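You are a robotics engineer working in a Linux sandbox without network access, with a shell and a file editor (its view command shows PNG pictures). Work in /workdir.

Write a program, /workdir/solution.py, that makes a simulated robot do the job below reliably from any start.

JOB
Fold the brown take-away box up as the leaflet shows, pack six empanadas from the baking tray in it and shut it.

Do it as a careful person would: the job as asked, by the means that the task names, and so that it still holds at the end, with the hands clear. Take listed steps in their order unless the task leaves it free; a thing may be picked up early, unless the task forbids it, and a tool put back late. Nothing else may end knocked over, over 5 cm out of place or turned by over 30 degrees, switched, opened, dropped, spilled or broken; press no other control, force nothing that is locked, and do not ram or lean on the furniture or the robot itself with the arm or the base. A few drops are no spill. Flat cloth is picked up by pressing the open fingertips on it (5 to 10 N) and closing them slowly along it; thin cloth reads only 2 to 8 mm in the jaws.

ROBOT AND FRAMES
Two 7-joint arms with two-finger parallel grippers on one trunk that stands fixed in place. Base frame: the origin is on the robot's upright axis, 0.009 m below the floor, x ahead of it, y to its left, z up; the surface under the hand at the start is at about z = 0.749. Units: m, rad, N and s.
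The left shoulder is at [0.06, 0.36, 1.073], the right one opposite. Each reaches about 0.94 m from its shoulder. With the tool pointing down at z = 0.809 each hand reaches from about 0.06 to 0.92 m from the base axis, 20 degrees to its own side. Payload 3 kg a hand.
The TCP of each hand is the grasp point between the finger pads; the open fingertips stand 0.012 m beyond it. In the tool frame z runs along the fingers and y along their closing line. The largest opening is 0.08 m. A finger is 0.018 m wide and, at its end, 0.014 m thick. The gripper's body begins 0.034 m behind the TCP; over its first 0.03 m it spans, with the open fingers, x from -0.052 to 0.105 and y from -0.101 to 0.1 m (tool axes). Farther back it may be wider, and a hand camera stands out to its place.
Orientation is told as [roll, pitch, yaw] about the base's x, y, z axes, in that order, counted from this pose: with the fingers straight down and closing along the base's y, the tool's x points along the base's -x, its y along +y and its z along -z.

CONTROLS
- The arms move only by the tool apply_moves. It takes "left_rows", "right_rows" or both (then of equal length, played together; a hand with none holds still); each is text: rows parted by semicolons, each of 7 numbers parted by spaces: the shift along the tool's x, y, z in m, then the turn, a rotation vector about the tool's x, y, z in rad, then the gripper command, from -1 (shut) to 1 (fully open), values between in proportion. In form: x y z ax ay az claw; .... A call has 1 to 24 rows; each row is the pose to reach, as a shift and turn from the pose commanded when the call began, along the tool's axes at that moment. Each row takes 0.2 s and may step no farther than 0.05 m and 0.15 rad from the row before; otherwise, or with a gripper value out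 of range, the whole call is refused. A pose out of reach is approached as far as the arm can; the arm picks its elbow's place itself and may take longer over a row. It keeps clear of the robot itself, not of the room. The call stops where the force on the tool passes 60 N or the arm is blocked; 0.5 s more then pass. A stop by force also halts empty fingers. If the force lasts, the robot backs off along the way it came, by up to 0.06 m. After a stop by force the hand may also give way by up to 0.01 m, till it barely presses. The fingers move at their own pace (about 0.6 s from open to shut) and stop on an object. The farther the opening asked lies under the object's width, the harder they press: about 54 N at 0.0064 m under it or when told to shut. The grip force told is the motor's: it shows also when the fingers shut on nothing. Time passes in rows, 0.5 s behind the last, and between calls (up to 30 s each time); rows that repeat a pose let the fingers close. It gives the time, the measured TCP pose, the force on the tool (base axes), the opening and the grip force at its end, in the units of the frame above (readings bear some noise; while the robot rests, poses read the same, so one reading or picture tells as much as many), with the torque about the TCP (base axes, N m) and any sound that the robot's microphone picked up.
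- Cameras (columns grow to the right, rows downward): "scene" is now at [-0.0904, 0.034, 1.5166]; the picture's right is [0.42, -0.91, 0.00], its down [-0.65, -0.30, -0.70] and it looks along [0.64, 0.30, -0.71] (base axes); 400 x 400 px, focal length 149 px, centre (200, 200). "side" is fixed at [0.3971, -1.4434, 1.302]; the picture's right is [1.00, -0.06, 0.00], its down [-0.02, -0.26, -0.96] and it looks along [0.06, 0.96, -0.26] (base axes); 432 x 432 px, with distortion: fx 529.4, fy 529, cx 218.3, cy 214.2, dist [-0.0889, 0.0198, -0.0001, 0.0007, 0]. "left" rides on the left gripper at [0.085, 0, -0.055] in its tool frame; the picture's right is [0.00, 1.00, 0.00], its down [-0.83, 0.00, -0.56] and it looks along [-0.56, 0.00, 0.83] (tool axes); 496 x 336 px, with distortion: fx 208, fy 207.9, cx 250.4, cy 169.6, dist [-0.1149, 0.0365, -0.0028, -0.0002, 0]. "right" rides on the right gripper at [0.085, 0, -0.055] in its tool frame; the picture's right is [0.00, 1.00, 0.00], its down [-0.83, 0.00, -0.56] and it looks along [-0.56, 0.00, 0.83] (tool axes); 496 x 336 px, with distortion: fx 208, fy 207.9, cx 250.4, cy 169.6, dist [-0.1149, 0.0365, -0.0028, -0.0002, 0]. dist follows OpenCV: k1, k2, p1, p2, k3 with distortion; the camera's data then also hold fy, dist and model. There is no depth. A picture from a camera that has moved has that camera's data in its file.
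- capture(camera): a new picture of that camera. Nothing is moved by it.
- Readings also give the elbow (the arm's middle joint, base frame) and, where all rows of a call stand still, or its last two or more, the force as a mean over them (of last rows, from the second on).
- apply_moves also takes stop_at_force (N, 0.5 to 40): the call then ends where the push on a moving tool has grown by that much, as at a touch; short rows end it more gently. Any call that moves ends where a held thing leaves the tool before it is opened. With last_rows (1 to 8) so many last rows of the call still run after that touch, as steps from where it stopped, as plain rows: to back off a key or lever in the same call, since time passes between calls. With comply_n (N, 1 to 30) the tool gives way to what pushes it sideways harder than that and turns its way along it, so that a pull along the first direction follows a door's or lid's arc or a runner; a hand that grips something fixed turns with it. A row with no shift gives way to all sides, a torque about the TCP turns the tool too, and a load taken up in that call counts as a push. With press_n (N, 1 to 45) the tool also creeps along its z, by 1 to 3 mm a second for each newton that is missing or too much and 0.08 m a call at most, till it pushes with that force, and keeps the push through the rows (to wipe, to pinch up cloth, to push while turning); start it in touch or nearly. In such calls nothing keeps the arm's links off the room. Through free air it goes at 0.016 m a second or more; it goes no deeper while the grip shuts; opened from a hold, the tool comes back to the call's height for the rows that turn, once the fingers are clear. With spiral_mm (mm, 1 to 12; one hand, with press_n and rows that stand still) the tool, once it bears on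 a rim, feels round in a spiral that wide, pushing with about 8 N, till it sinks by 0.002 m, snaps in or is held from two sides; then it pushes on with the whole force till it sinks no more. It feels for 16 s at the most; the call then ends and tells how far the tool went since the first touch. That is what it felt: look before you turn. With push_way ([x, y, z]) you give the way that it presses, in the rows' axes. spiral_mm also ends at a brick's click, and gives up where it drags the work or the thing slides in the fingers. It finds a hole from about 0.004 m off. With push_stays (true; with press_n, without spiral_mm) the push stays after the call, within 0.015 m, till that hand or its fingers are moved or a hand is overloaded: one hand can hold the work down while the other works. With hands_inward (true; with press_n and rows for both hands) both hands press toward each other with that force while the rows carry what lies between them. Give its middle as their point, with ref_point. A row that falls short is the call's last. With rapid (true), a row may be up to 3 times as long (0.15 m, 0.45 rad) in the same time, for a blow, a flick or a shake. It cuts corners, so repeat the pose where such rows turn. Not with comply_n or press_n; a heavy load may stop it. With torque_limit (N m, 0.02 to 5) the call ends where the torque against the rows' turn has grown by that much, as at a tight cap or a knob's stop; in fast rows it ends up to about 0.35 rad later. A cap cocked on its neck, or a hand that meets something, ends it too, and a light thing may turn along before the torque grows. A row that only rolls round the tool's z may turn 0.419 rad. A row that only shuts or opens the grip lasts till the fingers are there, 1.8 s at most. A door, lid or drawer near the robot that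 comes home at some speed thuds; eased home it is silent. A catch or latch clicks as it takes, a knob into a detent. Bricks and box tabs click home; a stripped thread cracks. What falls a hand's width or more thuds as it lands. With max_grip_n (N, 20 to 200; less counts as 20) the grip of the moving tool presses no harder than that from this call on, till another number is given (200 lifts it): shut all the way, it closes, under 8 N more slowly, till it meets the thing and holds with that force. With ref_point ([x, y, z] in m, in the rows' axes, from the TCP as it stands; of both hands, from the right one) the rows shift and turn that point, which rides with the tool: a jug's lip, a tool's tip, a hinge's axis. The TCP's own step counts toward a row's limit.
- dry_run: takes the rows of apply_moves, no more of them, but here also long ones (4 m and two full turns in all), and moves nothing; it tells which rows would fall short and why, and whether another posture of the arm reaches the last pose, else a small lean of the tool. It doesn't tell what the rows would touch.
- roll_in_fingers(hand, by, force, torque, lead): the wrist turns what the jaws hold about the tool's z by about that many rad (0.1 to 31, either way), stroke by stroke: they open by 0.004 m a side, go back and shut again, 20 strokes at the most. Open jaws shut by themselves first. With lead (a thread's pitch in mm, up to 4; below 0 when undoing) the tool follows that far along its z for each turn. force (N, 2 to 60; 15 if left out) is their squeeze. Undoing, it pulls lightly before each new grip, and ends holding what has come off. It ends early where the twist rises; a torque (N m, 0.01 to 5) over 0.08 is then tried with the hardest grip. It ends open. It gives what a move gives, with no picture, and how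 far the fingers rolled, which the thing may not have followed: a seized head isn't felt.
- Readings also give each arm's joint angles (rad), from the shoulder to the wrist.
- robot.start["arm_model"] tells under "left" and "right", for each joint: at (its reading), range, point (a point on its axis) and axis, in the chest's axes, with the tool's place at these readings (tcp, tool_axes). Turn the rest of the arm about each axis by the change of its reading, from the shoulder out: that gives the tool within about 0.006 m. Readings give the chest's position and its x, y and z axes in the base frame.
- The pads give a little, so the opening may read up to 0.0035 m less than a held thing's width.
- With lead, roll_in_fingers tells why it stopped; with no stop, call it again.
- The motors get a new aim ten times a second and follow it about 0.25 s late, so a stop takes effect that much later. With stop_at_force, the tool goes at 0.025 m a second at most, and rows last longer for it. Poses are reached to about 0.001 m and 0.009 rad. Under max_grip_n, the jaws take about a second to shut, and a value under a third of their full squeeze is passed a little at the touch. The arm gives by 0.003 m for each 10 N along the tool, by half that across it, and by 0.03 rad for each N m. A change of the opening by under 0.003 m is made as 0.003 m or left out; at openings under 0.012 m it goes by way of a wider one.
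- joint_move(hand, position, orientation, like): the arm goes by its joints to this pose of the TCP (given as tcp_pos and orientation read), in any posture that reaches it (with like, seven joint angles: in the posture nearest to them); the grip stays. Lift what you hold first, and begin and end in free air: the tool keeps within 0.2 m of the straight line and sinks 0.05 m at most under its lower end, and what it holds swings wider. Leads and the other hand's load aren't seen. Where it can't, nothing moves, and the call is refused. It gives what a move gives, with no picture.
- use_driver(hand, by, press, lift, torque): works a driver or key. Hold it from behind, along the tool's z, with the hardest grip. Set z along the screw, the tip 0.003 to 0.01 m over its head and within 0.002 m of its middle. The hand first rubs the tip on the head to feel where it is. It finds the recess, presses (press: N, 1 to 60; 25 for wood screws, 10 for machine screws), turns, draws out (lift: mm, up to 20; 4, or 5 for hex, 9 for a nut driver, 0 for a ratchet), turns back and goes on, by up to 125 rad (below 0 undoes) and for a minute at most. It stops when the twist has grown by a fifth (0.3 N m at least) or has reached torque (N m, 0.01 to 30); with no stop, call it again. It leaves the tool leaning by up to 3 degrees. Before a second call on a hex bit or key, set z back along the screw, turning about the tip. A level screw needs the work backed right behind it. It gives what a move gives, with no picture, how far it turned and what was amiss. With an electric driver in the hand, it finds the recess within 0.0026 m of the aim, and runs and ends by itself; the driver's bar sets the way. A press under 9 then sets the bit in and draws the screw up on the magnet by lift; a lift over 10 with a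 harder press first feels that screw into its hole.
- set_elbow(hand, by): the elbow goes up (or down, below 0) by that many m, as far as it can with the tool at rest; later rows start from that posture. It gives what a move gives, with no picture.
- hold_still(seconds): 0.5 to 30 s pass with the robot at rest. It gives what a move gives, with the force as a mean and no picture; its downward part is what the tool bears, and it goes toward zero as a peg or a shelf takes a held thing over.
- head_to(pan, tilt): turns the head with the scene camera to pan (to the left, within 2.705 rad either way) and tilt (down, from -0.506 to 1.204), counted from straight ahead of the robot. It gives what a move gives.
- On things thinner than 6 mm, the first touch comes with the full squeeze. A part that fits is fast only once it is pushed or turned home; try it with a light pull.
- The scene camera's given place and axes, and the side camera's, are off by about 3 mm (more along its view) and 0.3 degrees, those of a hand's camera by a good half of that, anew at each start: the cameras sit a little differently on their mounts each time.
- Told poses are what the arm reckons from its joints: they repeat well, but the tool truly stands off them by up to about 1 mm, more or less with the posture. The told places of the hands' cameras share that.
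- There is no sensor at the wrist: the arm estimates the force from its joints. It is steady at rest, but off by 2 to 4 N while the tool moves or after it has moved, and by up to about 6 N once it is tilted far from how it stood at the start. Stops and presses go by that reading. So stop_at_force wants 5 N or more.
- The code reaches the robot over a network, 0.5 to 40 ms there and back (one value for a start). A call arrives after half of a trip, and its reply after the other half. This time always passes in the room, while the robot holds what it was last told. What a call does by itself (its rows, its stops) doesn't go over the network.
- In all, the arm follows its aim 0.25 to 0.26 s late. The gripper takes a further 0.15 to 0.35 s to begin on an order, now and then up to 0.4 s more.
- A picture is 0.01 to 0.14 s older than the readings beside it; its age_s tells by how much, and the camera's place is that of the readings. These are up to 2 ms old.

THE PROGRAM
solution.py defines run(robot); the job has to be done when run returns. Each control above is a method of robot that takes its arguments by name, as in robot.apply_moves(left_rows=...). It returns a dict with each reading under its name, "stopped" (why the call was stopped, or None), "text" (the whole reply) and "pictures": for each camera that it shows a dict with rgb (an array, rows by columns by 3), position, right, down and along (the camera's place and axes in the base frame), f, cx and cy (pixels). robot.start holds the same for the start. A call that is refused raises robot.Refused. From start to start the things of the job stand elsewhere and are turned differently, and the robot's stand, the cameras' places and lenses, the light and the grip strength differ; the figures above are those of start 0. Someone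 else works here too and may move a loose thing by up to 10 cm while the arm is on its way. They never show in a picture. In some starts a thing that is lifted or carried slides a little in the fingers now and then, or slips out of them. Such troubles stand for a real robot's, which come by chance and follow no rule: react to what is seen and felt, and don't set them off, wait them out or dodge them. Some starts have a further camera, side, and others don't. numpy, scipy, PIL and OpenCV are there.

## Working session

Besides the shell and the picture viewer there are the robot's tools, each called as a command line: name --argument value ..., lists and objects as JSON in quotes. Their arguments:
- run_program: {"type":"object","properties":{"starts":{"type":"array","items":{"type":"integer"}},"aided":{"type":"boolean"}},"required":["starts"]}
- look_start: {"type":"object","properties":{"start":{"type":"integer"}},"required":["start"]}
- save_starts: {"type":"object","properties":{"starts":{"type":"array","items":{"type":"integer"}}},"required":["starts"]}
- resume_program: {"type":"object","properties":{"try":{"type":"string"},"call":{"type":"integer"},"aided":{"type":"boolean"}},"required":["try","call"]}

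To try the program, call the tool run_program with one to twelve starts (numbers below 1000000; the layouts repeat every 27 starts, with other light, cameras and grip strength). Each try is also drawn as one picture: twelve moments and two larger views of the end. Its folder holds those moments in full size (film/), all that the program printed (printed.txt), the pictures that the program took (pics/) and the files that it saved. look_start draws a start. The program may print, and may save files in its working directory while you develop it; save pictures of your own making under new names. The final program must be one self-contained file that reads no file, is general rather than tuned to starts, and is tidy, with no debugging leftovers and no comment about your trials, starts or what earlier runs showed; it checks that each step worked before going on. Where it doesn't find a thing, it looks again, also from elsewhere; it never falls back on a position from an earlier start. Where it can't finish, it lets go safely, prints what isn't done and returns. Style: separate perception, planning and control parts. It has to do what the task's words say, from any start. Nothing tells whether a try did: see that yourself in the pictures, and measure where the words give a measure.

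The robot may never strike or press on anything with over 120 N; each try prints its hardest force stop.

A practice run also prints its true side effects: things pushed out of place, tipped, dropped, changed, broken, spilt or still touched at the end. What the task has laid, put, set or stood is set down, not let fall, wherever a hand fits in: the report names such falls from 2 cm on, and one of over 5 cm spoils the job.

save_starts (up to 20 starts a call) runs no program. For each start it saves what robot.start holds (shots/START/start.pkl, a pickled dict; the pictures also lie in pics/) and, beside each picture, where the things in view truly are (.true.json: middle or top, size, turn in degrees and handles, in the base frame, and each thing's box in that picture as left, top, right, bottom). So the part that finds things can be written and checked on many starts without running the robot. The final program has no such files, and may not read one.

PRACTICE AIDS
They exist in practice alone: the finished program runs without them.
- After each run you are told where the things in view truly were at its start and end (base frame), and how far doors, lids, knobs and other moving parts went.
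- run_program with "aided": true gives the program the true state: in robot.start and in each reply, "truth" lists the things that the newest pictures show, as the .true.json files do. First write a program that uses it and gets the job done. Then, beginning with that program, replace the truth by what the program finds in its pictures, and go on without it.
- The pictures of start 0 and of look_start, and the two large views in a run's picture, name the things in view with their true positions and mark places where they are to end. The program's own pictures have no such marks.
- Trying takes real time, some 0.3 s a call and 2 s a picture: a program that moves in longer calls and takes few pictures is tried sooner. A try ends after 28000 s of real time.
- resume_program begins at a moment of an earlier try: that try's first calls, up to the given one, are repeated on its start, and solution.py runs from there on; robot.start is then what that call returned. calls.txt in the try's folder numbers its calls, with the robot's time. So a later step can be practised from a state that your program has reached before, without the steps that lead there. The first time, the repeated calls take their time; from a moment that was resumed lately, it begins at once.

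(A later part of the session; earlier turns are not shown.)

```bash
cd /workdir && cat src/s1_geometry.py
```

```text
"""Fold a take-away box, pack six empanadas in it and shut it, with two arms.

Parts: geometry (frames, the hand, the box), perception, planning, control
(arms and skills) and the job. Lengths are in metres, angles in degrees.
"""
import re
from collections import namedtuple

import cv2
import numpy as np
from scipy import ndimage
from scipy.optimize import least_squares
from scipy.spatial.transform import Rotation

# ======================================================================
# Geometry
# ======================================================================

HANDS = ('left', 'right')
OTHER = {'left': 'right', 'right': 'left'}
DOWN = np.diag([-1.0, 1.0, -1.0])   # tool axes: fingers down, closing along y
OPEN = 0.08                         # largest opening of the jaws
TIP = 0.012                         # fingertips beyond the TCP
FINGER = 0.014                      # a fingertip's thickness
HALF_FINGER = 0.009                 # half of a finger's width
BODY = 0.0466                       # the hand's body behind the fingertips
PAD = 0.018                         # height of a finger's pad
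TABLE_GUESS = 0.749                 # the told height of the table, till it is measured

Pose = namedtuple('Pose', 'pos axes width', defaults=(None, None, None))


class Trouble(Exception):
    """A step could not be done."""


def vec(*values):
    return np.array(values, float)


def sin(degrees):
    return np.sin(np.radians(degrees))


def cos(degrees):
    return np.cos(np.radians(degrees))


def wrap(degrees):
    return (degrees + 180.0) % 360.0 - 180.0


def heading(direction):
    return np.degrees(np.arctan2(direction[1], direction[0]))


def turn(axis, degrees):
    return Rotation.from_rotvec(np.radians(degrees) * np.asarray(axis, float)).as_matrix()


def about_x(degrees):
    return turn((1, 0, 0), degrees)


def about_z(degrees):
    return turn((0, 0, 1), degrees)


# The box's frame: origin on the table under the middle of its floor, +y toward
# the front wall, -y toward the lid. Panels are given as they lie in the blank.
CARD = 0.0024
SIDE_X, FRONT_Y, EAR_Y, WING_X = 0.106, 0.1056, 0.103, 0.1025
WALL, LID, WING, FLAP = 0.0524, 0.203, 0.0435, 0.0445
TOP_Y, INNER_Y, INNER_WALL = 0.1584, 0.164, 0.0551
LID_Y = -FRONT_Y - WALL
FLAP_Y = LID_Y - LID

Panel = namedtuple('Panel', 'parent hinge outward outline')


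def blank_panels():
    """The panels of the blank by name, each after the one that it hangs on."""
    def mirrored(*half):
        return list(half) + [(-x, y) for x, y in reversed(half)]

    panels = {
        'floor': Panel(None, None, None, mirrored((SIDE_X, -FRONT_Y), (SIDE_X, FRONT_Y))),
        'front': Panel('floor', (0, FRONT_Y), (0, 1), mirrored((0.107, FRONT_Y), (0.107, TOP_Y))),
        'top': Panel('front', (0, TOP_Y), (0, 1), mirrored((0.104, TOP_Y), (0.104, INNER_Y))),
        'inner': Panel('top', (0, INNER_Y), (0, 1), mirrored(
            (0.103, INNER_Y), (0.100, 0.2135), (0.076, 0.2135), (0.074, 0.2168),
            (0.044, 0.2168), (0.042, 0.2135))),
        'back': Panel('floor', (0, -FRONT_Y), (0, -1), mirrored((0.107, -FRONT_Y), (0.107, LID_Y))),
        'lid': Panel('back', (0, LID_Y), (0, -1), mirrored((WING_X, LID_Y), (WING_X, FLAP_Y))),
        'flap': Panel('lid', (0, FLAP_Y), (0, -1), mirrored((0.097, FLAP_Y), (0.085, FLAP_Y - FLAP))),
    }
    for sx in (-1, 1):
        rim = SIDE_X + WALL
        panels['side', sx] = Panel('floor', (sx * SIDE_X, 0), (sx, 0), [
            (sx * x, y) for x, y in ((SIDE_X, -EAR_Y), (rim, -EAR_Y), (rim, EAR_Y), (SIDE_X, EAR_Y))])
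        panels['wing', sx] = Panel('lid', (sx * WING_X, -0.275), (sx, 0), [
            (sx * x, y) for x, y in ((WING_X, -0.165), (0.114, -0.169), (0.131, -0.187),
                                     (0.146, -0.213), (0.146, -0.338), (WING_X, -0.355))])
        for sy in (-1, 1):
            panels['ear', sx, sy] = Panel(('side', sx), (0, sy * EAR_Y), (0, sy), [
                (sx * x, sy * y) for x, y in ((0.109, EAR_Y), (0.1565, EAR_Y), (0.1565, 0.143),
                                              (0.146, 0.1615), (0.109, 0.1615))])
    return panels


PANELS = blank_panels()


def along_outline(outline, spacing):
    """Points all round a polygon, its corners among them."""
    corners = np.array(outline, float)
    points = []
    for a, b in zip(corners, np.roll(corners, -1, 0)):
        count = int(np.ceil(np.linalg.norm(b - a) / spacing))
        points.extend(a + (b - a) * k / count for k in range(count))
    return np.array(points)


class Box:
    """Where the box is, how large it is and how far each crease is folded."""

    def __init__(self, state):
        self.state = {'scale': 1.0, **dict.fromkeys(PANELS, 0.0), **state}
        self.origin = vec(self['x'], self['y'], self['z'])
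        self.axes = about_z(self['yaw'])

    def __getitem__(self, name):
        return self.state[name]

    def changed(self, values):
        return Box({**self.state, **values})

    def to_base(self, points):
        return self.origin + self['scale'] * np.asarray(points, float) @ self.axes.T

    def from_base(self, points):
        return (np.asarray(points, float) - self.origin) @ self.axes / self['scale']

    def folds(self):
        """For each panel the turn and shift that take it from the blank to its place."""
        folds = {'floor': (np.eye(3), np.zeros(3))}
        for name, panel in PANELS.items():
            if panel.parent:
                axes, shift = folds[panel.parent]
                hinge = vec(*panel.hinge, CARD / 2)
                own = axes @ turn((panel.outward[1], -panel.outward[0], 0), self[name])
                folds[name] = (own, shift + axes @ hinge - own @ hinge)
        return folds
```

```bash
cd /workdir && cat src/s2_perception.py
```

```text
# ======================================================================
# Perception
# ======================================================================

# Colours are told apart by their warmth: log(red / blue), counted from white.
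TABLE_WARMTH, CARD_WARMTH, PASTRY_WARMTH = -0.13, 0.17, 0.72
BLEED = 0.4                               # pixels by which blur widens bright card
PAD_MIDDLE = vec(0.0002, 0.005, 0.0016)   # of a pad's picture, tool axes, y from its face
RIMS = {name: np.insert(along_outline(panel.outline, 0.006), 2, CARD / 2, axis=1)
        for name, panel in PANELS.items()}


def sample(image, pixels, outside=0.0):
    """Values of an image at pixel places that need not be whole."""
    return ndimage.map_coordinates(image, [pixels[..., 1] - 0.5, pixels[..., 0] - 0.5],
                                   order=1, cval=outside, output=np.float32)


def fill(mask, pixels):
    cv2.fillPoly(mask, [np.round((pixels - 0.5) * 8).astype(np.int32)], 1, shift=3)


class View:
    """A picture with its camera's geometry and the kind of each pixel."""

    def __init__(self, picture):
        self.rgb = cv2.GaussianBlur(picture['rgb'].astype(np.float32), (0, 0), 0.7)
        self.shape = self.rgb.shape[:2]
        self.position = np.array(picture['position'], float)
        self.axes = np.array([picture[k] for k in ('right', 'down', 'along')], float)
        self.focal = vec(picture['f'], picture.get('fy', picture['f']))
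        self.centre = vec(picture['cx'], picture['cy'])
        self.dist = np.array(picture.get('dist', np.zeros(5)), float)
        self.warmth = np.log((self.rgb[..., 0] + 4) / (self.rgb[..., 2] + 4))
        self.seen = np.ones(self.shape, bool)
        self.card = self.table = self.evidence = None

    def classify(self, white, solids):
        """Sorts the pixels, given white's warmth and the corners of what blocks the view."""
        hidden = np.zeros(self.shape, np.uint8)
        for corners in solids:
            if ((corners - self.position) @ self.axes[2]).min() > 0:
                fill(hidden, cv2.convexHull(self.project(corners).astype(np.float32))[:, 0])
        self.seen = hidden == 0
        self.warmth = self.warmth - white
        reddish = np.log((self.rgb[..., 0] + 4) / (self.rgb[..., 1] + 4)) > white / 2 - 0.06
        self.card = self.seen & reddish & (self.warmth > CARD_WARMTH)
        self.table = self.seen & (self.warmth < TABLE_WARMTH)
        self.evidence = np.where(self.card, 1.0, np.where(self.table, -1.0, -0.4)) * self.seen

    def project(self, points):
        local = (np.asarray(points, float) - self.position) @ self.axes.T
        flat = local[..., :2] / np.maximum(local[..., 2:], 0.01)
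        x, y = np.clip(flat[..., 0], -2, 2), np.clip(flat[..., 1], -2, 2)
        k1, k2, p1, p2, k3 = self.dist
        r2 = np.minimum(x * x + y * y, 3.2)
        radial = 1 + r2 * (k1 + r2 * (k2 + r2 * k3))
        skew = np.stack([2 * p1 * x * y + p2 * (r2 + 2 * x * x), p1 * (r2 + 2 * y * y) + 2 * p2 * x * y], -1)
        return (flat * radial[..., None] + skew) * self.focal + self.centre

    def rays(self, pixels):
        flat = ((np.asarray(pixels, float) - self.centre) / self.focal).reshape(-1, 1, 2)
        flat = cv2.undistortPoints(flat, np.eye(3), self.dist)[:, 0]
        return np.insert(flat, 2, 1.0, axis=1) @ self.axes

    def on_level(self, pixels, z):
        rays = self.rays(pixels)
        return self.position + rays * ((z - self.position[2]) / rays[:, 2:])

    def near(self, image, point, radius):
        """The median of an image round the place where a point shows."""
        u, v = self.project(point).astype(int)
        return float(np.median(image[v - radius:v + radius, u - radius:u + radius]))


class Grid:
    """Square cells on a level plane of the base frame."""

    def __init__(self, middle, half, cell):
        self.cell = cell
        self.corner = np.asarray(middle[:2]) - half
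        steps = (np.arange(int(2 * half / cell)) + 0.5) * cell
        x, y = np.meshgrid(self.corner[0] + steps, self.corner[1] + steps)
        self.points = np.dstack([x, y, np.full_like(x, middle[2])])

    def cells(self, points):
        return (np.asarray(points)[..., :2] - self.corner) / self.cell

    def gather(self, view, image):
        return sample(image.astype(np.float32), view.project(self.points))


def block(pose, xs, ys, zs):
    return pose.pos + np.array([(x, y, z) for x in xs for y in ys for z in zs]) @ pose.axes.T


def finger_solids(pose):
    half = pose.width / 2
    return [np.vstack([block(pose, (-0.012, 0.012), (s * (half - 0.003), s * (half + 0.017)), (TIP + 0.003,)),
                       block(pose, (-0.013, 0.013), (s * (half - 0.003), s * (half + 0.031)), (-0.036,))])
            for s in (-1, 1)]


def hand_solids(pose):
    """Convex pieces, as their corners, that cover a hand."""
    return finger_solids(pose) + [block(pose, (-0.055, 0.032), (-0.106, 0.106), (-0.032, -0.06))]


def arm_solids(pose):
    """The same for a hand with its camera and wrist."""
    return hand_solids(pose) + [block(pose, (-0.055, 0.035), (-0.106, 0.106), (-0.06, -0.11)),
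                                block(pose, (0.0, 0.11), (-0.025, 0.025), (-0.03, -0.11)),
                                block(pose, (-0.07, 0.07), (-0.07, 0.07), (-0.11, -0.27))]


def mount_error(view, pose):
    """How far a hand's camera sits off its told place, in tool axes, by its two black pads."""
    brightness = view.rgb.max(2)
    pixels, areas = [], []
    for s in (-1, 1):
        pad = pose.pos + pose.axes @ (PAD_MIDDLE * (1, s, 1) + (0, s * pose.width / 2, 0))
        dark = view.near(brightness, pad, 8)
        light = view.near(brightness, finger_shaft(pose, s), 4)
        blobs, _ = ndimage.label(ndimage.binary_opening(brightness < dark + 0.35 * (light - dark), np.ones((7, 7))))
        u, v = view.project(pad).astype(int)
        rows, columns = np.nonzero(blobs == blobs[v, u])
        pixels.append((columns.mean() + 0.5, rows.mean() + 0.5))
        areas.append(len(rows))
    rays = view.rays(pixels) @ pose.axes
    if max(areas) > 1.08 * min(areas) or rays[1, 1] - rays[0, 1] < 0.1:
        return None
    depth = (pose.width + 2 * PAD_MIDDLE[1]) / (rays[1, 1] - rays[0, 1])
    error = PAD_MIDDLE * (1, 0, 1) - depth * rays.mean(0) - (view.position - pose.pos) @ pose.axes
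    return error if np.linalg.norm(error) < 0.01 else None


def finger_shaft(pose, side):
    return pose.pos + pose.axes @ vec(0.003, side * (pose.width / 2 + 0.012), -0.016)


def rims(box):
    """The rim points of each panel, and its normal, in the base frame."""
    return {name: (box.to_base(RIMS[name] @ axes.T + shift), box.axes @ axes[:, 2])
            for name, (axes, shift) in box.folds().items()}


def silhouette(view, panel_rims):
    mask = np.zeros(view.shape, np.uint8)
    for points, _ in panel_rims.values():
        fill(mask, view.project(points))
    return mask


def likeness(box, views):
    """Pixels of card that the box explains, less those that it covers wrongly."""
    panel_rims = rims(box)
    return sum(view.evidence[silhouette(view, panel_rims) > 0].sum() for view in views)


def outline_offsets(view, panel_rims, reach):
    """Searches across the box's expected outline for the card's true edge.

    For each rim point it gives the outward direction in the picture, how many pixels out
    the edge lies, whether one was found, and whether the point is on the visible outline.
    """
    mask = silhouette(view, panel_rims)
    pixels, normals = [], []
    for points, normal in panel_rims.values():
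        here = view.project(points)
        along = np.roll(here, -1, 0) - np.roll(here, 1, 0)
        out = along[:, ::-1] * (1, -1) / (np.linalg.norm(along, axis=1, keepdims=True) + 1e-9)
        out *= np.round(sample(mask, here - 2.5 * out) - sample(mask, here + 2.5 * out))[:, None]
        thickness = np.abs(((view.project(points + normal * CARD / 2) - here) * out).sum(1, keepdims=True))
        pixels.append(here + out * thickness)
        normals.append(out)
    pixels, normals = np.vstack(pixels), np.vstack(normals)
    steps = np.arange(-reach - 3, reach + 3.1, 0.5)
    lines = pixels[:, None] + steps[:, None] * normals[:, None]
    shown = normals.any(1) & (sample(view.seen, lines[:, np.abs(steps) < 5]).min(1) > 0.99)
    warmth = np.minimum(sample(view.warmth, lines), 0.5)
    rows = np.arange(len(lines))[:, None]
    drop = ndimage.correlate1d(sample(view.evidence, lines), np.repeat([1, 0, -1], [6, 1, 6]) / 6, axis=1)
    best = 6 + np.argmax((drop - 0.5 * np.abs(steps) / reach)[:, 6:-6], 1)[:, None]
    edge = warmth[rows, best + np.arange(-6, 7)]
    inside, outside = edge[:, :2].mean(1, keepdims=True), edge[:, -2:].mean(1, keepdims=True)
    share = np.clip((edge - outside) / np.maximum(inside - outside, 0.05), 0, 1)
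    offsets = steps[best[:, 0]] + (share.sum(1) - 6.5) * 0.5 - BLEED
    found = shown & (drop[rows, best][:, 0] > 0.9)
    return normals, offsets, found, shown


def fit_box(prior, views, spreads):
    """Fits the box's outline to the pictures.

    spreads tells which values may change and by about how much. It gives the box
    and the share of its visible outline on which an edge of card then lies.
    """
    names = list(spreads)
    spread = np.array([spreads[name] for name in names], float)
    box, agreement = prior, 0.0
    for reach in (16, 16, 12, 8, 6, 4, 4, 3):
        panel_rims = rims(box)
        points = [np.vstack([p for p, _ in moved.values()]) for moved in [panel_rims] + [
            rims(box.changed({name: box[name] + 0.01 * spreads[name]})) for name in names]]
        slopes, offsets, visible = [], [], 1
        for view in views:
            normals, offset, found, shown = outline_offsets(view, panel_rims, reach)
            across = (view.project(np.array(points)[:, found]) * normals[found]).sum(2)
            slopes.append((across[1:] - across[0]).T / 0.01)
            offsets.append(offset[found])
            visible += shown.sum()
        slopes, offsets = np.vstack(slopes), np.concatenate(offsets)
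        back = np.array([prior[name] - box[name] for name in names]) / spread
        step = np.zeros(len(names))
        for _ in range(4):
            weight = 0.2 / (1 + ((offsets - slopes @ step) / (reach / 3)) ** 2)
            step = np.linalg.solve(slopes.T * weight @ slopes + np.eye(len(names)),
                                   slopes.T @ (weight * offsets) + back)
        box = box.changed({name: box[name] + change for name, change in zip(names, step * spread)})
        agreement = (np.abs(offsets - slopes @ step) < 2.5).sum() / max(visible, 40)
    return box, agreement


def search_box(box, views, half, turns):
    """Slides and turns the box's picture over the table till it covers the card best."""
    grid = Grid(box.origin, half + 0.5, 0.005)
    evidence = sum(grid.gather(view, view.evidence) for view in views)
    patch = Grid(box.origin, 0.5, grid.cell)
    best = (-np.inf, box)
    for change in turns:
        turned = box.changed({'yaw': box['yaw'] + change})
        shape = np.zeros(patch.points.shape[:2], np.uint8)
        for points, _ in rims(turned).values():
            fill(shape, patch.cells(points))
        _, score, _, place = cv2.minMaxLoc(cv2.matchTemplate(evidence, shape.astype(np.float32), cv2.TM_CCORR))
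        if score > best[0]:
            x, y = box.origin[:2] + np.array(place) * grid.cell - half
            best = (score, turned.changed({'x': x, 'y': y}))
    return best[1]


def signed_distance(mask, cell):
    """How far each cell is from the mask; below zero inside it."""
    if not mask.any():
        return np.ones(mask.shape, np.float32)
    return ((ndimage.distance_transform_edt(~mask) - ndimage.distance_transform_edt(mask)) * cell).astype(np.float32)


def large_parts(mask, cells):
    labels, count = ndimage.label(mask)
    return [labels == k for k in 1 + np.flatnonzero(np.bincount(labels.ravel(), minlength=count + 1)[1:] >= cells)]


class Room:
    """The table's top and what stands on it, as seen from above."""

    def __init__(self, views, box):
        self.grid = grid = Grid(box.origin, 0.9, 0.005)
        weights = [grid.gather(view, view.seen) / np.linalg.norm(grid.points - view.position, axis=2) ** 4
                   for view in views]

        def share(images):
            return sum(w * grid.gather(view, image) for w, view, image in zip(weights, views, images)) / (
                sum(weights) + 1e-9)

        bare = ndimage.binary_opening(share([view.table for view in views]) > 0.4)
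        rows, columns = np.nonzero(sum(large_parts(bare, 0.03 / grid.cell ** 2), np.zeros(bare.shape)))
        if not len(rows):
            raise Trouble('the table is not seen')
        middle, size, angle = cv2.minAreaRect(grid.points[rows, columns, :2].astype(np.float32))
        self.middle, self.half, self.axes = vec(*middle), vec(*size) / 2, about_z(angle)[:2, :2]
        covered = bare.astype(np.uint8)
        for points, _ in rims(box).values():
            fill(covered, grid.cells(points))
        things = ndimage.binary_opening((covered == 0) & (self.on_table(grid.points) > 0.03), np.ones((7, 7)))
        pastry = share([view.warmth > PASTRY_WARMTH for view in views]) > 0.5
        parts = large_parts(things, 0.005 / grid.cell ** 2)
        trays = [part for part in parts if pastry[part].mean() > 0.1 and part.sum() * grid.cell ** 2 < 0.12]
        if not trays:
            raise Trouble('the baking tray is not seen')
        tray = max(trays, key=lambda part: pastry[part].sum())
        self.tray = grid.points[tray].mean(0)
        self.tray_distance = signed_distance(tray, grid.cell)
        self.tall_distance = signed_distance((sum(parts) > 0) & ~tray, grid.cell)

    @property
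    def to_wall(self):
        lengthwise = self.axes[:, np.argmax(self.half)]
        return vec(*lengthwise, 0) * np.sign((self.tray[:2] - self.middle) @ lengthwise)

    def on_table(self, points):
        """How far points lie inside the table's edges."""
        return (self.half - np.abs((points[..., :2] - self.middle) @ self.axes)).min(-1)

    def from_wall(self, points):
        """How far points are from the wall in which the table ends beyond the tray."""
        return self.half.max() - (points[..., :2] - self.middle) @ self.to_wall[:2]

    def off_wall(self, point, gap):
        """The nearest point that keeps a gap to that wall."""
        return point - self.to_wall * max(0.0, gap - self.from_wall(point))

    def from_tray(self, points):
        return sample(self.tray_distance, self.grid.cells(points), 1.0)

    def from_tall(self, points):
        """How far points are from the leaflet and any other thing of unknown height."""
        return sample(self.tall_distance, self.grid.cells(points), 1.0)


class Eyes:
    """Takes pictures and keeps each camera's white and mounting."""

    def __init__(self, robot, arms):
        self.robot, self.arms = robot, arms
        self.whites = {hand: [] for hand in HANDS}
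        self.mounts = {hand: [] for hand in HANDS}

    def view(self, camera):
        view = View(self.robot.capture(camera=camera)['pictures'][camera])
        poses = {hand: self.arms.pose(hand) for hand in HANDS}
        if camera not in HANDS:
            view.classify(np.median(view.warmth), arm_solids(poses['left']) + arm_solids(poses['right']))
            return view
        pose = poses[camera]
        if pose.width > OPEN - 0.004 or not self.whites[camera]:
            self.whites[camera] += [view.near(view.warmth, finger_shaft(pose, s), 5) for s in (-1, 1)]
            error = mount_error(view, pose)
            self.mounts[camera] += [] if error is None else [error]
        if self.mounts[camera]:
            view.position += pose.axes @ np.median(self.mounts[camera], 0)
        view.classify(np.median(self.whites[camera][:4]), hand_solids(pose) + arm_solids(poses[OTHER[camera]]))
        return view


POSE_SPREADS = {'x': 0.02, 'y': 0.02, 'yaw': 5.0}
AGREED = 0.7    # share of the outline that a good fit explains


def find_blank(views, level):
    """The flat blank's rough place anywhere in front of the robot."""
    return search_box(Box({'x': 0.55, 'y': 0.0, 'z': level, 'yaw': 0.0}), views, 0.7, range(-180, 180, 4))


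def track_box(box, views, unsure):
    """Finds the box again near where it was; unsure gives the range of each crease that may have moved."""
    spreads = {**POSE_SPREADS, **{name: 3.0 for name in PANELS if box[name]}, **dict.fromkeys(unsure, 8.0)}
    best = (box, 0.0)
    for half in (0.0, 0.15):
        guess = search_box(best[0], views, half, range(-36, 37, 4)) if half else box
        guess, _ = fit_box(guess, views, POSE_SPREADS)
        for name, (low, high) in unsure.items():
            guess = max((guess.changed({name: float(angle)}) for angle in np.arange(low, high + 1, 3)),
                        key=lambda option: likeness(option, views) - 2 * abs(option[name] - box[name]))
        best = max(best, fit_box(guess, views, spreads), key=lambda result: result[1])
        if best[1] > AGREED + 0.1:
            break
    return best


Pastry = namedtuple('Pastry', 'middle yaw length width')
PASTRY_RIM = 0.0115     # height over the table at which an empanada is widest


def find_pastries(view, box):
    """The empanadas that lie by themselves outside the box and show whole in a picture."""
    on_card = cv2.dilate(silhouette(view, rims(box)), np.ones((9, 9))) > 0
    mask = ndimage.binary_opening(view.seen & (view.warmth > np.where(on_card, PASTRY_WARMTH, 0.45)))
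    clear = ndimage.binary_erosion(view.seen, iterations=2)
    pastries = []
    for contour in cv2.findContours(mask.astype(np.uint8), cv2.RETR_EXTERNAL, cv2.CHAIN_APPROX_NONE)[0]:
        pixels = contour[:, 0]
        if len(pixels) < 40 or not clear[pixels[:, 1], pixels[:, 0]].all():
            continue
        outline = view.on_level(pixels + 0.5, box['z'] + PASTRY_RIM)
        moments = cv2.moments(1000 * outline[:, :2].astype(np.float32))
        yaw = heading((moments['mu20'] - moments['mu02'], 2 * moments['mu11'])) / 2
        local = outline @ about_z(yaw)
        length, width, _ = np.ptp(local, axis=0)
        if 0.07 < length < 0.112 and 0.033 < width < 0.057:
            pastries.append(Pastry(about_z(yaw) @ (local.min(0) + local.max(0)) / 2, yaw, length, width))
    return pastries
```

```bash
cd /workdir && cat src/s3_planning.py src/s4_arms.py
```

```text
# ======================================================================
# Planning
# ======================================================================

REACH = 0.775       # of the wrist from its shoulder, with a little to spare
WRIST = 0.207       # the wrist behind the TCP
HOLD_Y = 0.185      # where a hand holds the blank down, on the lid or the front wall

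# What a step needs round the box, as points of the box's frame: table under the fingers,
# room for the hand's body, and places to reach with the front (1) or back (-1) hand or either (0).
Needs = namedtuple('Needs', 'table body reach')


def step_needs():
    needs = {
        'top': Needs([(0, 0.245)], [(0.03, 0.29), (-0.03, 0.29)], [(0, 0.05, 1)]),
        'front': Needs([(0, -HOLD_Y)], [(0.03, 0.29), (-0.03, 0.29)], [(0, 0.05, 1), (0, -HOLD_Y, -1)]),
        'flap': Needs([(0, -0.43)], [(0, -0.47)], [(0, -0.25, -1), (0, -0.37, -1)]),
        'pack': Needs([], [], [(0.048, -0.05, 1), (-0.048, -0.05, 1)]),
        'lid': Needs([(0, -0.36)], [(0.19, 0), (-0.19, 0), (0.11, -0.5), (-0.11, -0.5)],
                     [(0, 0.08, -1), (0, -0.52, -1), (0, 0.2, 1)]),
    }
    for sx in (-1, 1):
        needs['side', sx] = Needs([(sx * 0.18, 0)], [(sx * 0.212, 0.03), (sx * 0.212, -0.03)], [(sx * 0.125, 0, 0)])
        needs['wing', sx] = Needs([(sx * 0.168, -0.275)], [(sx * 0.2, -0.245), (sx * 0.2, -0.305)],
                                  [(sx * 0.112, -0.275, -1)])
    for sy in (-1, 1):
        needs['ears', sy] = Needs([(0, -sy * HOLD_Y)], [(0.185, sy * 0.15), (-0.185, sy * 0.15)], [
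            (0, -sy * HOLD_Y, -sy), *((sx * x, sy * y, sy) for sx in (-1, 1) for x, y in ((0.095, 0.15), (0.105, 0.075)))])
    return needs


NEEDS = step_needs()


class Planner:
    """Chooses the hand for each step and the place on the table where the box is worked on."""

    def __init__(self, start, box):
        chest, axes = np.array(start['chest position']), np.array(start['chest axes'])
        self.shoulders = {hand: chest + np.array(start['arm_model'][hand]['point'][0]) @ axes for hand in HANDS}
        front = 'left' if box.axes[1, 1] > 0 else 'right'
        self.hand_at = {1: front, -1: OTHER[front]}
        self.room = None

    def stretch(self, hand, points):
        return np.linalg.norm(np.asarray(points)[..., :2] - self.shoulders[hand][:2], axis=-1)

    def nearer_hand(self, point):
        return min(HANDS, key=lambda hand: self.stretch(hand, point))

    def wrist_yaw(self, hand, point, yaw):
        """A yaw, counted in whole turns so that it lies nearest to the middle of the wrist's range."""
        middle = heading(point - self.shoulders[hand]) + (45 if hand == 'right' else -45)
        return middle + wrap(yaw - middle), abs(wrap(yaw - middle))

    def survey_pose(self, hand, box, least_stretch):
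        """A pose from which a hand's camera overlooks its end of the box and the table's edge."""
        yaw = heading(box.origin)
        spot = box.origin + about_z(yaw) @ vec(-0.24, 0.17 if hand == 'left' else -0.23, 0.31)
        out = (spot - self.shoulders[hand]) * (1, 1, 0)
        return Pose(spot + out * max(0.0, least_stretch / np.linalg.norm(out) - 1), about_z(yaw) @ DOWN, OPEN)

    def rest_pose(self, hand, box):
        """A pose out of the other arm's way and clear of the wall."""
        outward = 1 if hand == 'left' else -1
        for angle in range(25, -61, -5):
            spot = self.shoulders[hand] + about_z(outward * angle) @ vec(0.44, 0, 0)
            if self.room.from_wall(spot) > 0.19:
                break
        return Pose(vec(*spot[:2], box['z'] + 0.27), about_z(outward * (angle - 40)) @ DOWN, OPEN)

    def shortfall(self, step, places, spare):
        """By how much the needs of a step are missed with the box at each of places (x, y, yaw)."""
        def at(x, y):
            c, s = cos(places[:, 2]), sin(places[:, 2])
            return places[:, :2] + np.stack([c * x - s * y, s * x + c * y], 1)

        room, needs = self.room, NEEDS[step]
        margins = []
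        for point in needs.table:
            margins += [room.on_table(at(*point)), room.from_tray(at(*point)), room.from_tall(at(*point))]
        margins += [room.from_tall(at(*point)) for point in needs.body]
        for x, y, end in needs.reach:
            hands = [self.hand_at[end]] if end else HANDS
            margins.append(REACH - np.min([self.stretch(hand, at(x, y)) for hand in hands], 0))
        return np.maximum(spare - np.array(margins), 0).sum(0)

    def crowding(self, box, places):
        """How far the box, as it is folded now, would run into things or off the table at each place."""
        outline = cv2.convexHull(box.from_base(np.vstack([p for p, _ in rims(box).values()]))[:, :2].astype(np.float32))
        worst = np.zeros(len(places))
        c, s = cos(places[:, 2]), sin(places[:, 2])
        for x, y in along_outline(cv2.approxPolyDP(outline, 0.003, True)[:, 0], 0.04):
            point = places[:, :2] + np.stack([c * x - s * y, s * x + c * y], 1)
            worst = np.max([worst, 0.008 - self.room.from_tray(point), 0.008 - self.room.from_tall(point),
                            -0.09 - self.room.on_table(point)], 0)
        return np.maximum(worst, 0.11 - self.room.on_table(places))

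    def work_place(self, box, steps):
        """Where to slide the box for the first of the steps that are left, or None if it can stay."""
        now = vec(box['x'], box['y'], box['yaw'])
        if self.shortfall(steps[0], now[None], 0.004)[0] == 0:
            return None
        best = now
        for shift, angle in ((0.02, 4.0), (0.004, 1.0)):
            counts = np.mgrid[-9:10, -9:10, -10:11].reshape(3, -1).T
            places = best + counts * (shift, shift, angle)
            cost = (20 * self.crowding(box, places) + 10 * self.shortfall(steps[0], places, 0.012)
                    + sum(self.shortfall(step, places, 0.016) for step in steps)
                    + 0.1 * np.linalg.norm((places - now) * (1, 1, 0.004), axis=1))
            best = places[np.argmin(cost)]
        if np.linalg.norm((best - now) * (1, 1, 0.004)) < 0.008:
            return None
        return box.changed(dict(zip(('x', 'y', 'yaw'), best)))


# ======================================================================
# Control: the arms
# ======================================================================

HOVER = 0.15    # height of the TCP over the table at which a hand travels and looks


class Arms:
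    """Moves the hands through poses of the base frame and keeps the last readings."""

    def __init__(self, robot):
        self.robot = robot
        self.readings = robot.start
        self.clicks = 0
        self.aim = {hand: self.pose(hand) for hand in HANDS}
        self.idle_force = {hand: np.zeros(3) for hand in HANDS}

    def pose(self, hand):
        axes = Rotation.from_euler('xyz', self.readings[hand + '_orientation']).as_matrix() @ DOWN
        return Pose(np.array(self.readings[hand + '_tcp_pos']), axes, self.readings[hand + '_width'])

    def force(self, hand):
        return np.array(self.readings[hand + '_wrist_force']) - self.idle_force[hand]

    def grip(self, hand):
        return self.readings[hand + '_grip_force']

    def aim_here(self, hand):
        self.aim[hand] = self.pose(hand)._replace(width=self.aim[hand].width)

    def settle(self, hand):
        """In free air: counts further moves from the measured pose, and forces from the present one."""
        self.aim_here(hand)
        self.idle_force[hand] += self.force(hand)

    def raise_elbow(self, hand):
        """Untwists the upper arm, which else swings the elbow out when the hand is drawn back."""
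        for _ in range(3):
            if abs(self.readings[hand + '_joint angles'][2]) > 0.3:
                self.take(self.robot.set_elbow(hand=hand, by=0.15))

    def wait(self, seconds):
        self.take(self.robot.hold_still(seconds=seconds))

    def take(self, reply):
        self.readings = reply
        self.clicks += sum(line.count('click') for line in reply['text'].splitlines() if 'heard' in line)

    def rows_through(self, hand, poses, step, swing):
        rows, last = [], self.aim[hand]
        for pose in poses:
            pose = Pose(*(old if new is None else new for old, new in zip(last, pose)))
            shift, twist = pose.pos - last.pos, Rotation.from_matrix(last.axes.T @ pose.axes).as_rotvec()
            count = max(1, int(np.ceil(max(np.linalg.norm(shift) / step, np.linalg.norm(twist) / swing))))
            rows += [Pose(last.pos + shift * k / count,
                          last.axes @ Rotation.from_rotvec(twist * k / count).as_matrix(), pose.width)
                     for k in range(1, count + 1)]
            last = pose
        return rows

    def move(self, hand, poses, step=0.045, swing=0.14, **options):
        """Goes through the poses; it gives False where stop_at_force ended the move early."""
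        rows = self.rows_through(hand, poses, step, swing)
        while rows:
            aim, batch = self.aim[hand], rows[:24]
            text = ';'.join(' '.join('%.5f' % value for value in (
                *(row.pos - aim.pos) @ aim.axes, *Rotation.from_matrix(aim.axes.T @ row.axes).as_rotvec(),
                np.clip(2 * row.width / OPEN - 1, -1, 1))) for row in batch)
            self.take(self.robot.apply_moves(**{hand + '_rows': text}, **options))
            self.aim[hand] = batch[-1]
            stopped = self.readings['stopped'] or ''
            if 'out of reach' in self.readings['text']:
                self.aim_here(hand)
                raise Trouble('the %s hand fell short of its aim' % hand)
            if not stopped:
                rows = rows[24:]
                continue
            self.aim_here(hand)
            if 'as much as was asked' in stopped:
                return False
            if 'left the tool' not in stopped:
                raise Trouble(stopped)
            row = re.search(r'row (\d+)', stopped)
            rows = self.rows_through(hand, rows[max(0, int(row.group(1)) - 1) if row else 0:], step * 1.05, swing)
        return True


class Bench:
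    """The robot at the table: what it knows of the box, and moves in the box's frame."""

    def __init__(self, robot):
        self.robot = robot
        self.arms = Arms(robot)
        self.eyes = Eyes(robot, self.arms)
        self.box = self.planner = None
        self.resting = set()
        self.steps_left = []

    def survey(self):
        """Finds the blank, the table's height and edges, the tray and what else stands about."""
        for _ in range(3):
            first = [self.eyes.view(camera) for camera in (*HANDS, 'scene')]
            self.box = find_blank(first, TABLE_GUESS)
            self.planner = Planner(self.robot.start, self.box)
            for hand in ('right', 'left'):
                self.travel(hand, self.planner.survey_pose(hand, self.box, 0.33))
            views = [self.eyes.view(hand) for hand in HANDS]
            self.box, agreement = fit_box(find_blank(views, TABLE_GUESS), views,
                                          {**POSE_SPREADS, 'z': 0.02, 'scale': 0.02})
            if abs(self.box['scale'] - 1) < 0.015:    # too little to be told from a change of height
                self.box, agreement = fit_box(self.box.changed({'scale': 1.0}), views, {**POSE_SPREADS, 'z': 0.02})
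            if agreement > AGREED:
                self.planner.room = Room(views + [view for view in first[:2] if likeness(self.box, [view]) >= 0],
                                         self.box)
                return
        raise Trouble('the flat box is not found')

    def look(self, hands, unsure=None):
        """Finds the box afresh from where the hands are, or else from over the table's edge."""
        box, agreement = track_box(self.box, [self.eyes.view(hand) for hand in hands], unsure or {})
        if agreement >= AGREED:
            self.box = box
            return
        here = self.arms.aim[hands[0]]
        self.look_around(hands[:1], unsure)
        self.travel(hands[0], here)

    def look_around(self, hands=HANDS, unsure=None):
        """Takes hands back to where they overlook the table and finds the box from there."""
        for hand in hands:
            self.travel(hand, self.planner.survey_pose(hand, self.box, 0.42))
        box, agreement = track_box(self.box, [self.eyes.view(hand) for hand in HANDS], unsure or {})
        if agreement < AGREED - 0.15:
            raise Trouble('the box is lost from sight')
        self.box = box

    def in_base(self, pose):
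        return Pose(None if pose.pos is None else self.box.to_base(pose.pos),
                    None if pose.axes is None else self.box.axes @ pose.axes, pose.width)

    def in_box(self, pose):
        return Pose(self.box.from_base(pose.pos), self.box.axes.T @ pose.axes, pose.width)

    def go(self, hand, *poses, **options):
        return self.arms.move(hand, [self.in_base(pose) for pose in poses], **options)

    def upright(self, hand, point, yaw):
        """Axes in the box's frame with the fingers down at this yaw, or half a turn on if that is easier."""
        place = self.box.to_base(point)
        return about_z(min(yaw, yaw + 180, key=lambda option: self.planner.wrist_yaw(
            hand, place, option + self.box['yaw'])[1])) @ DOWN

    def travel(self, hand, goal, **options):
        """Rises, then crosses to a pose of the base frame in free air, turning the wrist the way it can."""
        self.resting.discard(hand)
        here = self.arms.aim[hand]
        top = vec(*here.pos[:2], max(here.pos[2], min(goal.pos[2], self.box['z'] + HOVER)))
        yaws = [self.planner.wrist_yaw(hand, pose.pos, heading(pose.axes[:, 1]) - 90)[0] for pose in (here, goal)]
        poses = [Pose(top), goal]
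        if abs(yaws[1] - yaws[0]) > 120:
            poses.insert(1, Pose((top + goal.pos) / 2, about_z(np.mean(yaws)) @ DOWN))
        self.arms.move(hand, poses, **options)
        self.arms.raise_elbow(hand)
        self.arms.settle(hand)

    def hover(self, hand, point, axes, width=OPEN, height=HOVER):
        self.travel(hand, self.in_base(Pose(vec(*point[:2], height), axes, width)))

    def rest(self, hand):
        if hand not in self.resting:
            self.travel(hand, self.planner.rest_pose(hand, self.box))
            self.resting.add(hand)

    def let_go(self, hand):
        """Takes the load off a hand, opens it and lifts it clear."""
        here = self.arms.pose(hand)
        eased = here.pos + (0, 0, 0.003)
        top = vec(*here.pos[:2], max(eased[2], self.box['z'] + HOVER))
        self.arms.move(hand, [Pose(eased, here.axes)] * 3 + [Pose(width=OPEN)] * 5 + [Pose(top)], 0.02)
        self.arms.settle(hand)
```

```bash
cd /workdir && cat src/s5_fold.py
```

```text
# ======================================================================
# Control: folding
# ======================================================================

GIVE = 2300.0   # newtons with which a hand presses for each metre that its aim lies deeper


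def fingertips_at(point, axes, width=None):
    return Pose(np.asarray(point, float) - axes[:, 2] * TIP, axes, width)


def hold_down(bench, hand, y, force):
    """Presses the open fingertips on the flat card at y, the hand's camera toward the box's floor."""
    axes = about_z(-90 * np.sign(y)) @ DOWN
    bench.hover(hand, (0, y), axes)
    bench.look([hand])
    bench.go(hand, Pose(vec(0, y, HOVER), axes), fingertips_at((0, y, CARD + 0.007), axes), step=0.03)
    bench.go(hand, fingertips_at((0, y, CARD - force / GIVE), axes), step=0.003)


def pinch(bench, hand):
    """Shuts the jaws gently on a piece of card, and checks that it is between them."""
    bench.go(hand, Pose(width=0.0), max_grip_n=20)
    if not 0.001 < bench.arms.pose(hand).width < 0.012:
        raise Trouble('the jaws missed the card')


def slide_box(bench, goal):
    """Takes the box by a side that stands up and slides it over the table."""
    planner = bench.planner
    spots = [vec(sx * (SIDE_X + 0.04 * cos(bench.box['side', sx])), 0, 0.028)
             for sx in (-1, 1) if bench.box['side', sx] > 60]
    hand, spot = min(((hand, spot) for hand in HANDS for spot in spots), key=lambda option: max(
        planner.stretch(option[0], box.to_base(option[1])) for box in (bench.box, goal)))
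    axes = bench.upright(hand, spot, 90)
    bench.rest(OTHER[hand])
    bench.hover(hand, spot, axes)
    bench.look([hand])
    bench.go(hand, Pose(vec(*spot[:2], HOVER), axes, 0.05), fingertips_at(spot, axes), step=0.03)
    pinch(bench, hand)
    bench.box = bench.box.changed({name: goal[name] for name in POSE_SPREADS})
    bench.go(hand, fingertips_at(spot, axes), step=0.008, swing=0.03)
    bench.go(hand, Pose(width=OPEN))
    bench.hover(hand, spot, axes)
    bench.look([hand])


def make_room(bench):
    """Slides the box where the next step needs it, once there is a side to take it by; tells whether it did."""
    goal = max(bench.box['side', sx] for sx in (-1, 1)) > 60 and bench.planner.work_place(bench.box, bench.steps_left)
    if goal:
        slide_box(bench, goal)
    return bool(goal)


class Crease:
    """Folds a flap up between the jaws of one hand.

    The inner finger stands on the card beside the crease and the hand rocks about it,
    while the outer finger lifts the flap's edge and then pushes the flap over.
    """

    def __init__(self, bench, name, length):
        self.bench, self.arms, self.name, self.length = bench, bench.arms, name, length
        self.hinge = vec(*PANELS[name].hinge, CARD)
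        self.outward = vec(*PANELS[name].outward, 0)
        self.hand = bench.planner.nearer_hand(bench.box.to_base(self.hinge))
        self.upright = bench.upright(self.hand, self.hinge, heading(self.outward) + 90)
        self.inner = np.sign(self.upright[:, 1] @ -self.outward)
        self.pivot = self.tilt = self.depth = 0.0
        self.width = OPEN

    def pose(self, lift=None):
        axes = turn(np.cross(self.outward, (0, 0, 1)), self.tilt) @ self.upright
        corner = self.hinge - self.outward * self.pivot + (0, 0, -self.depth if lift is None else lift)
        return Pose(corner - axes @ vec(0, self.inner * (self.width / 2 + FINGER), TIP), axes, self.width)

    def measured_tilt(self):
        return np.degrees(np.arcsin(-self.inner * self.arms.pose(self.hand).axes[2, 1]))

    def keep_pressing(self, force):
        self.depth += np.clip((force - self.arms.force(self.hand)[2]) * 0.0002, -0.0015, 0.002)

    def angle(self):
        """Looks at how far the flap stands up."""
        self.bench.rest(OTHER[self.hand])
        self.bench.hover(self.hand, self.hinge - 0.07 * self.outward, self.upright)
        self.bench.look([self.hand], {self.name: (0, 110)})
        return max(self.bench.box[self.name], 0.0)

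    def stand(self, force):
        self.width, self.depth = OPEN - 0.001, force / GIVE
        self.bench.go(self.hand, self.pose(HOVER - TIP), self.pose(0.06), self.pose(0.006), step=0.03, max_grip_n=200)
        self.bench.go(self.hand, self.pose(), step=0.003)

    def squeeze(self):
        self.width = self.arms.pose(self.hand).width - 0.0032
        self.bench.go(self.hand, *[self.pose()] * 3)

    def leave(self):
        pos, axes, width = self.pose(0.002)
        self.bench.go(self.hand, *[Pose(pos, axes, width)] * 3, *[Pose(pos + (0, 0, 0.002), axes, OPEN)] * 3,
                      Pose(pos + (0, 0, 0.01) + self.outward * 0.01), Pose(pos + (0, 0, 0.08) + self.outward * 0.02))

    def lift_edge(self, angle):
        """Squeezes the flap's edge against the outer pad and rocks the hand, so that the edge comes along."""
        bench, hand, force = self.bench, self.hand, 30.0
        flat = self.length * sin(angle) < 0.005
        self.pivot = OPEN - 0.005 - self.length * cos(angle) + FINGER
        self.tilt = -2.0 if flat else 2.0
        self.stand(force)
        if flat:
            level = self.measured_tilt()
            for lean in (1.5,) + (0.5,) * 7:
                self.tilt += lean
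                self.keep_pressing(force)
                bench.go(hand, self.pose())
                if self.measured_tilt() - level > 0.2:
                    break
            self.tilt -= self.measured_tilt() - level + 0.7
            bench.go(hand, self.pose())
        for _ in range(8):
            self.squeeze()
            if self.arms.grip(hand) > (12.5 if flat else 8):
                break
        while self.tilt < 33 and self.arms.grip(hand) > 2:
            self.tilt += 7 if self.tilt < 2 else 3
            self.keep_pressing(force)
            bench.go(hand, self.pose())
            for _ in range(2):
                if self.arms.grip(hand) < 10:
                    self.squeeze()
        if self.arms.grip(hand) > 2:
            self.arms.wait(3)
        self.leave()

    def push_over(self, angle, farthest):
        """Shuts the jaws round the raised flap till it leans in by so much that it springs back upright."""
        bench, hand, length, force = self.bench, self.hand, self.length, 28.0

        def least_tilt(fold):
            """The tilt that keeps the flap's edge between the outer pad and the hand's body."""
            return np.clip(np.degrees(np.arcsin((length * sin(min(fold, 90)) - 0.029) / 0.075)), 0, 20)

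        self.tilt = least_tilt(angle)
        self.pivot = min(0.05 + FINGER, (OPEN - 0.006 + FINGER - length * cos(angle - self.tilt)) / cos(self.tilt))
        self.stand(force)
        path, width = [], self.width
        for fold in np.arange(angle, farthest + 0.01, 0.5):
            tilt = np.clip(0.6 * (fold - 70), least_tilt(fold), 25)
            on_pad = (self.pivot * sin(tilt) + (PAD if fold - tilt < 90 else 0.001)) / sin(fold - tilt)
            wanted = (self.pivot * cos(tilt) + min(length, on_pad) * cos(fold - tilt)
                      + (on_pad < length) * CARD / 2 / sin(fold - tilt) - FINGER - 0.001)
            while width - wanted > (0.0036 if fold < farthest - 0.5 else 0.0015):
                width -= 0.0036
                path.append((tilt, width, fold))
        for k in range(0, len(path), 3):
            bench.go(hand, *[self.pose() for self.tilt, self.width, _ in path[k:k + 3] for _ in range(2)])
            self.keep_pressing(force)
        self.arms.wait(5)
        self.depth /= 2
        bench.go(hand, *[self.pose() for self.tilt, self.width, _ in
                         [point for point in reversed(path) if point[2] > 0.68 * (farthest - 13) - 10]])
        self.leave()

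    def fold(self, enough, farthest):
        """Works on the flap till it stays up by at least enough."""
        for _ in range(10):
            angle = self.angle()
            if angle >= enough:
                return
            if make_room(self.bench):
                continue
            try:
                if self.length * sin(angle) < 0.023:
                    self.lift_edge(angle)
                else:
                    self.push_over(angle, farthest)
                    farthest = min(farthest + 4, 165)
            except Trouble:
                self.bench.let_go(self.hand)
        raise Trouble('a flap does not stay up')


def fold_ear(bench, hand, sx, sy):
    """Turns an ear in round the end of its side, and squeezes the two together so that it stays."""
    axes = about_z(-90 * sy) @ DOWN

    def at(outer, beyond, width=0.079, z=0.025):
        """The outer finger so far inside the side's crease, both so far beyond the side's end."""
        return fingertips_at((sx * (SIDE_X - outer - width / 2), sy * (EAR_Y + beyond), z), axes, width)

    astride = at(-0.028, 0.045, z=0.014)
    bench.hover(hand, astride.pos, axes)
    bench.look([hand])
    bench.go(hand, Pose(vec(*astride.pos[:2], HOVER), axes), astride, step=0.03, max_grip_n=200)
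    bench.go(hand, at(0, 0.045, z=0.014), at(0.022, 0.035, z=0.016), *[at(0.036, 0.01, z=0.018)] * 6, step=0.006)
    bench.go(hand, at(0.036, 0.062), at(-0.02, 0.062, 0.052), step=0.02)
    bench.go(hand, at(-0.02, 0.012, 0.052), at(-0.02, 0.008, 0.046), at(-0.02, -0.028, 0.046),
             *[at(-0.011, -0.028, 0.034)] * 2, *[at(-0.003, -0.028, 0.0223)] * 22, step=0.006)
    bench.go(hand, *[at(-0.016, -0.028, 0.042)] * 3, at(-0.016, 0.022, 0.042), step=0.006)
    bench.go(hand, at(-0.016, 0.022, 0.042, HOVER - TIP))


def fold_ears(bench, sy):
    """Folds both ears of one end in while the other hand holds the blank."""
    hand, holder = bench.planner.hand_at[sy], bench.planner.hand_at[-sy]
    bench.hover(hand, (0, sy * HOLD_Y), about_z(-90 * sy) @ DOWN)
    hold_down(bench, holder, -sy * HOLD_Y, 26.0)
    for sx in (-1, 1):
        if bench.box['ear', sx, sy] < 60:
            fold_ear(bench, hand, sx, sy)
            bench.box = bench.box.changed({('ear', sx, sy): 89.0})
    bench.hover(hand, (0, sy * HOLD_Y), about_z(-90 * sy) @ DOWN)
    bench.look([hand], {('ear', sx, sy): (0, 120) for sx in (-1, 1)})
    bench.let_go(holder)
    if min(bench.box['ear', sx, sy] for sx in (-1, 1)) < 60:
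        raise Trouble('an ear does not stay in')


def raise_front_wall(bench, hand, upright):
    """Takes the upturned inner wall and swings the front wall up with it."""
    def at(angle, width, radius=0.055):
        axes = about_x(0.15 * angle) @ upright
        crease = vec(0, FRONT_Y + radius * cos(angle), CARD / 2 + radius * sin(angle))
        return Pose(crease - axes[:, 2] * 0.034, axes, width)

    flat = at(0, 0.07, INNER_Y - FRONT_Y)
    bench.hover(hand, flat.pos, upright)
    bench.look([hand])
    bench.go(hand, Pose(vec(*flat.pos[:2], HOVER), upright), flat, step=0.03)
    pinch(bench, hand)
    bench.go(hand, *[at(angle, 0) for angle in (*range(10, 81, 10), 88)], step=0.008)
    bench.arms.wait(4)
    eased = at(50, 0.04, 0.057)
    bench.go(hand, at(70, 0, 0.057), eased._replace(width=0), step=0.008)
    bench.go(hand, eased)
    bench.go(hand, Pose(eased.pos - eased.axes[:, 2] * 0.05), step=0.02)


def astride_front_wall(upright, y, z, lean, width):
    """The pose with the tip of the outer pad at y, z and the hand leaning out by lean."""
    axes = about_x(-lean) @ upright
    return Pose(vec(0, y, z) - axes @ vec(0, np.sign(upright[1, 1]) * width / 2, TIP), axes, width)


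def roll_inner_wall(bench, hand, upright):
    """The outer finger keeps the front wall up while the inner one rolls the inner wall over the ears."""
    def at(z, lean, width, y=0.108):
        return astride_front_wall(upright, y, z, lean, width)

    bench.go(hand, at(0.135, 0, 0.042, 0.21), at(0.045, 35, 0.042, 0.21), step=0.03, max_grip_n=200)
    bench.go(hand, at(0.045, 35, 0.042), at(0.04, 15, 0.042), step=0.006, swing=0.1)
    bench.go(hand, at(0.034, 5, 0.038), *[at(0.03, 0, 0.034)] * 4, *[at(0.024, 0, 0.028)] * 2,
             *[at(0.018, 0, 0.024)] * 4, *[at(0.013, 0, 0.024)] * 2, step=0.006, swing=0.1)


def latch_inner_wall(bench, hand, upright):
    """Nips the inner wall flat, then presses its top down with the hand's body while the jaws guide the tabs."""
    arms = bench.arms

    def at(top, width):
        return fingertips_at((0, EAR_Y, top - BODY), upright, width)

    heard = arms.clicks
    for guide in (0.0068, 0.0060, 0.0074, 0.0052):
        for _ in range(6):
            bench.go(hand, *[at(0.06, 0)] * 16, step=0.003, max_grip_n=200)
            width = arms.pose(hand).width
            bench.go(hand, *[at(0.06, width + 0.004)] * 7)
            if width < 0.009:
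                break
        top = 0.058
        bench.go(hand, *[at(top, guide)] * 14)
        for force in (20, 32, 42, 48, 48):
            top -= np.clip((force - arms.force(hand)[2]) / GIVE, -0.004, 0.008)
            bench.go(hand, *[at(top, guide)] * 4, step=0.002)
            if arms.clicks >= heard + 2 and force > 20:
                break
        bench.go(hand, at(0.057, guide), step=0.004)
        if arms.clicks >= heard + 2:
            return
    raise Trouble('the tabs of the front wall did not click home')


def close_front_wall(bench):
    """Rolls the inner wall over the ears and locks its tabs while the other hand holds the blank."""
    hand, holder = bench.planner.hand_at[1], bench.planner.hand_at[-1]
    upright = bench.upright(hand, vec(0, FRONT_Y, 0), 0)
    bench.hover(hand, (0, HOLD_Y), upright)
    hold_down(bench, holder, -HOLD_Y, 26.0)
    if bench.box['front'] < 25:
        raise_front_wall(bench, hand, upright)
    bench.box = bench.box.changed({'front': 50.0, 'top': 50.0, 'inner': 55.0})
    roll_inner_wall(bench, hand, upright)
    latch_inner_wall(bench, hand, upright)
    bench.box = bench.box.changed({'front': 90.0, 'top': 88.0, 'inner': 92.0, ('side', -1): 89.0, ('side', 1): 89.0})
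    bench.let_go(hand)
    bench.let_go(holder)
    bench.look([hand], {'front': (0, 100)})
    if bench.box['front'] < 75:
        raise Trouble('the front wall does not stay up')
```

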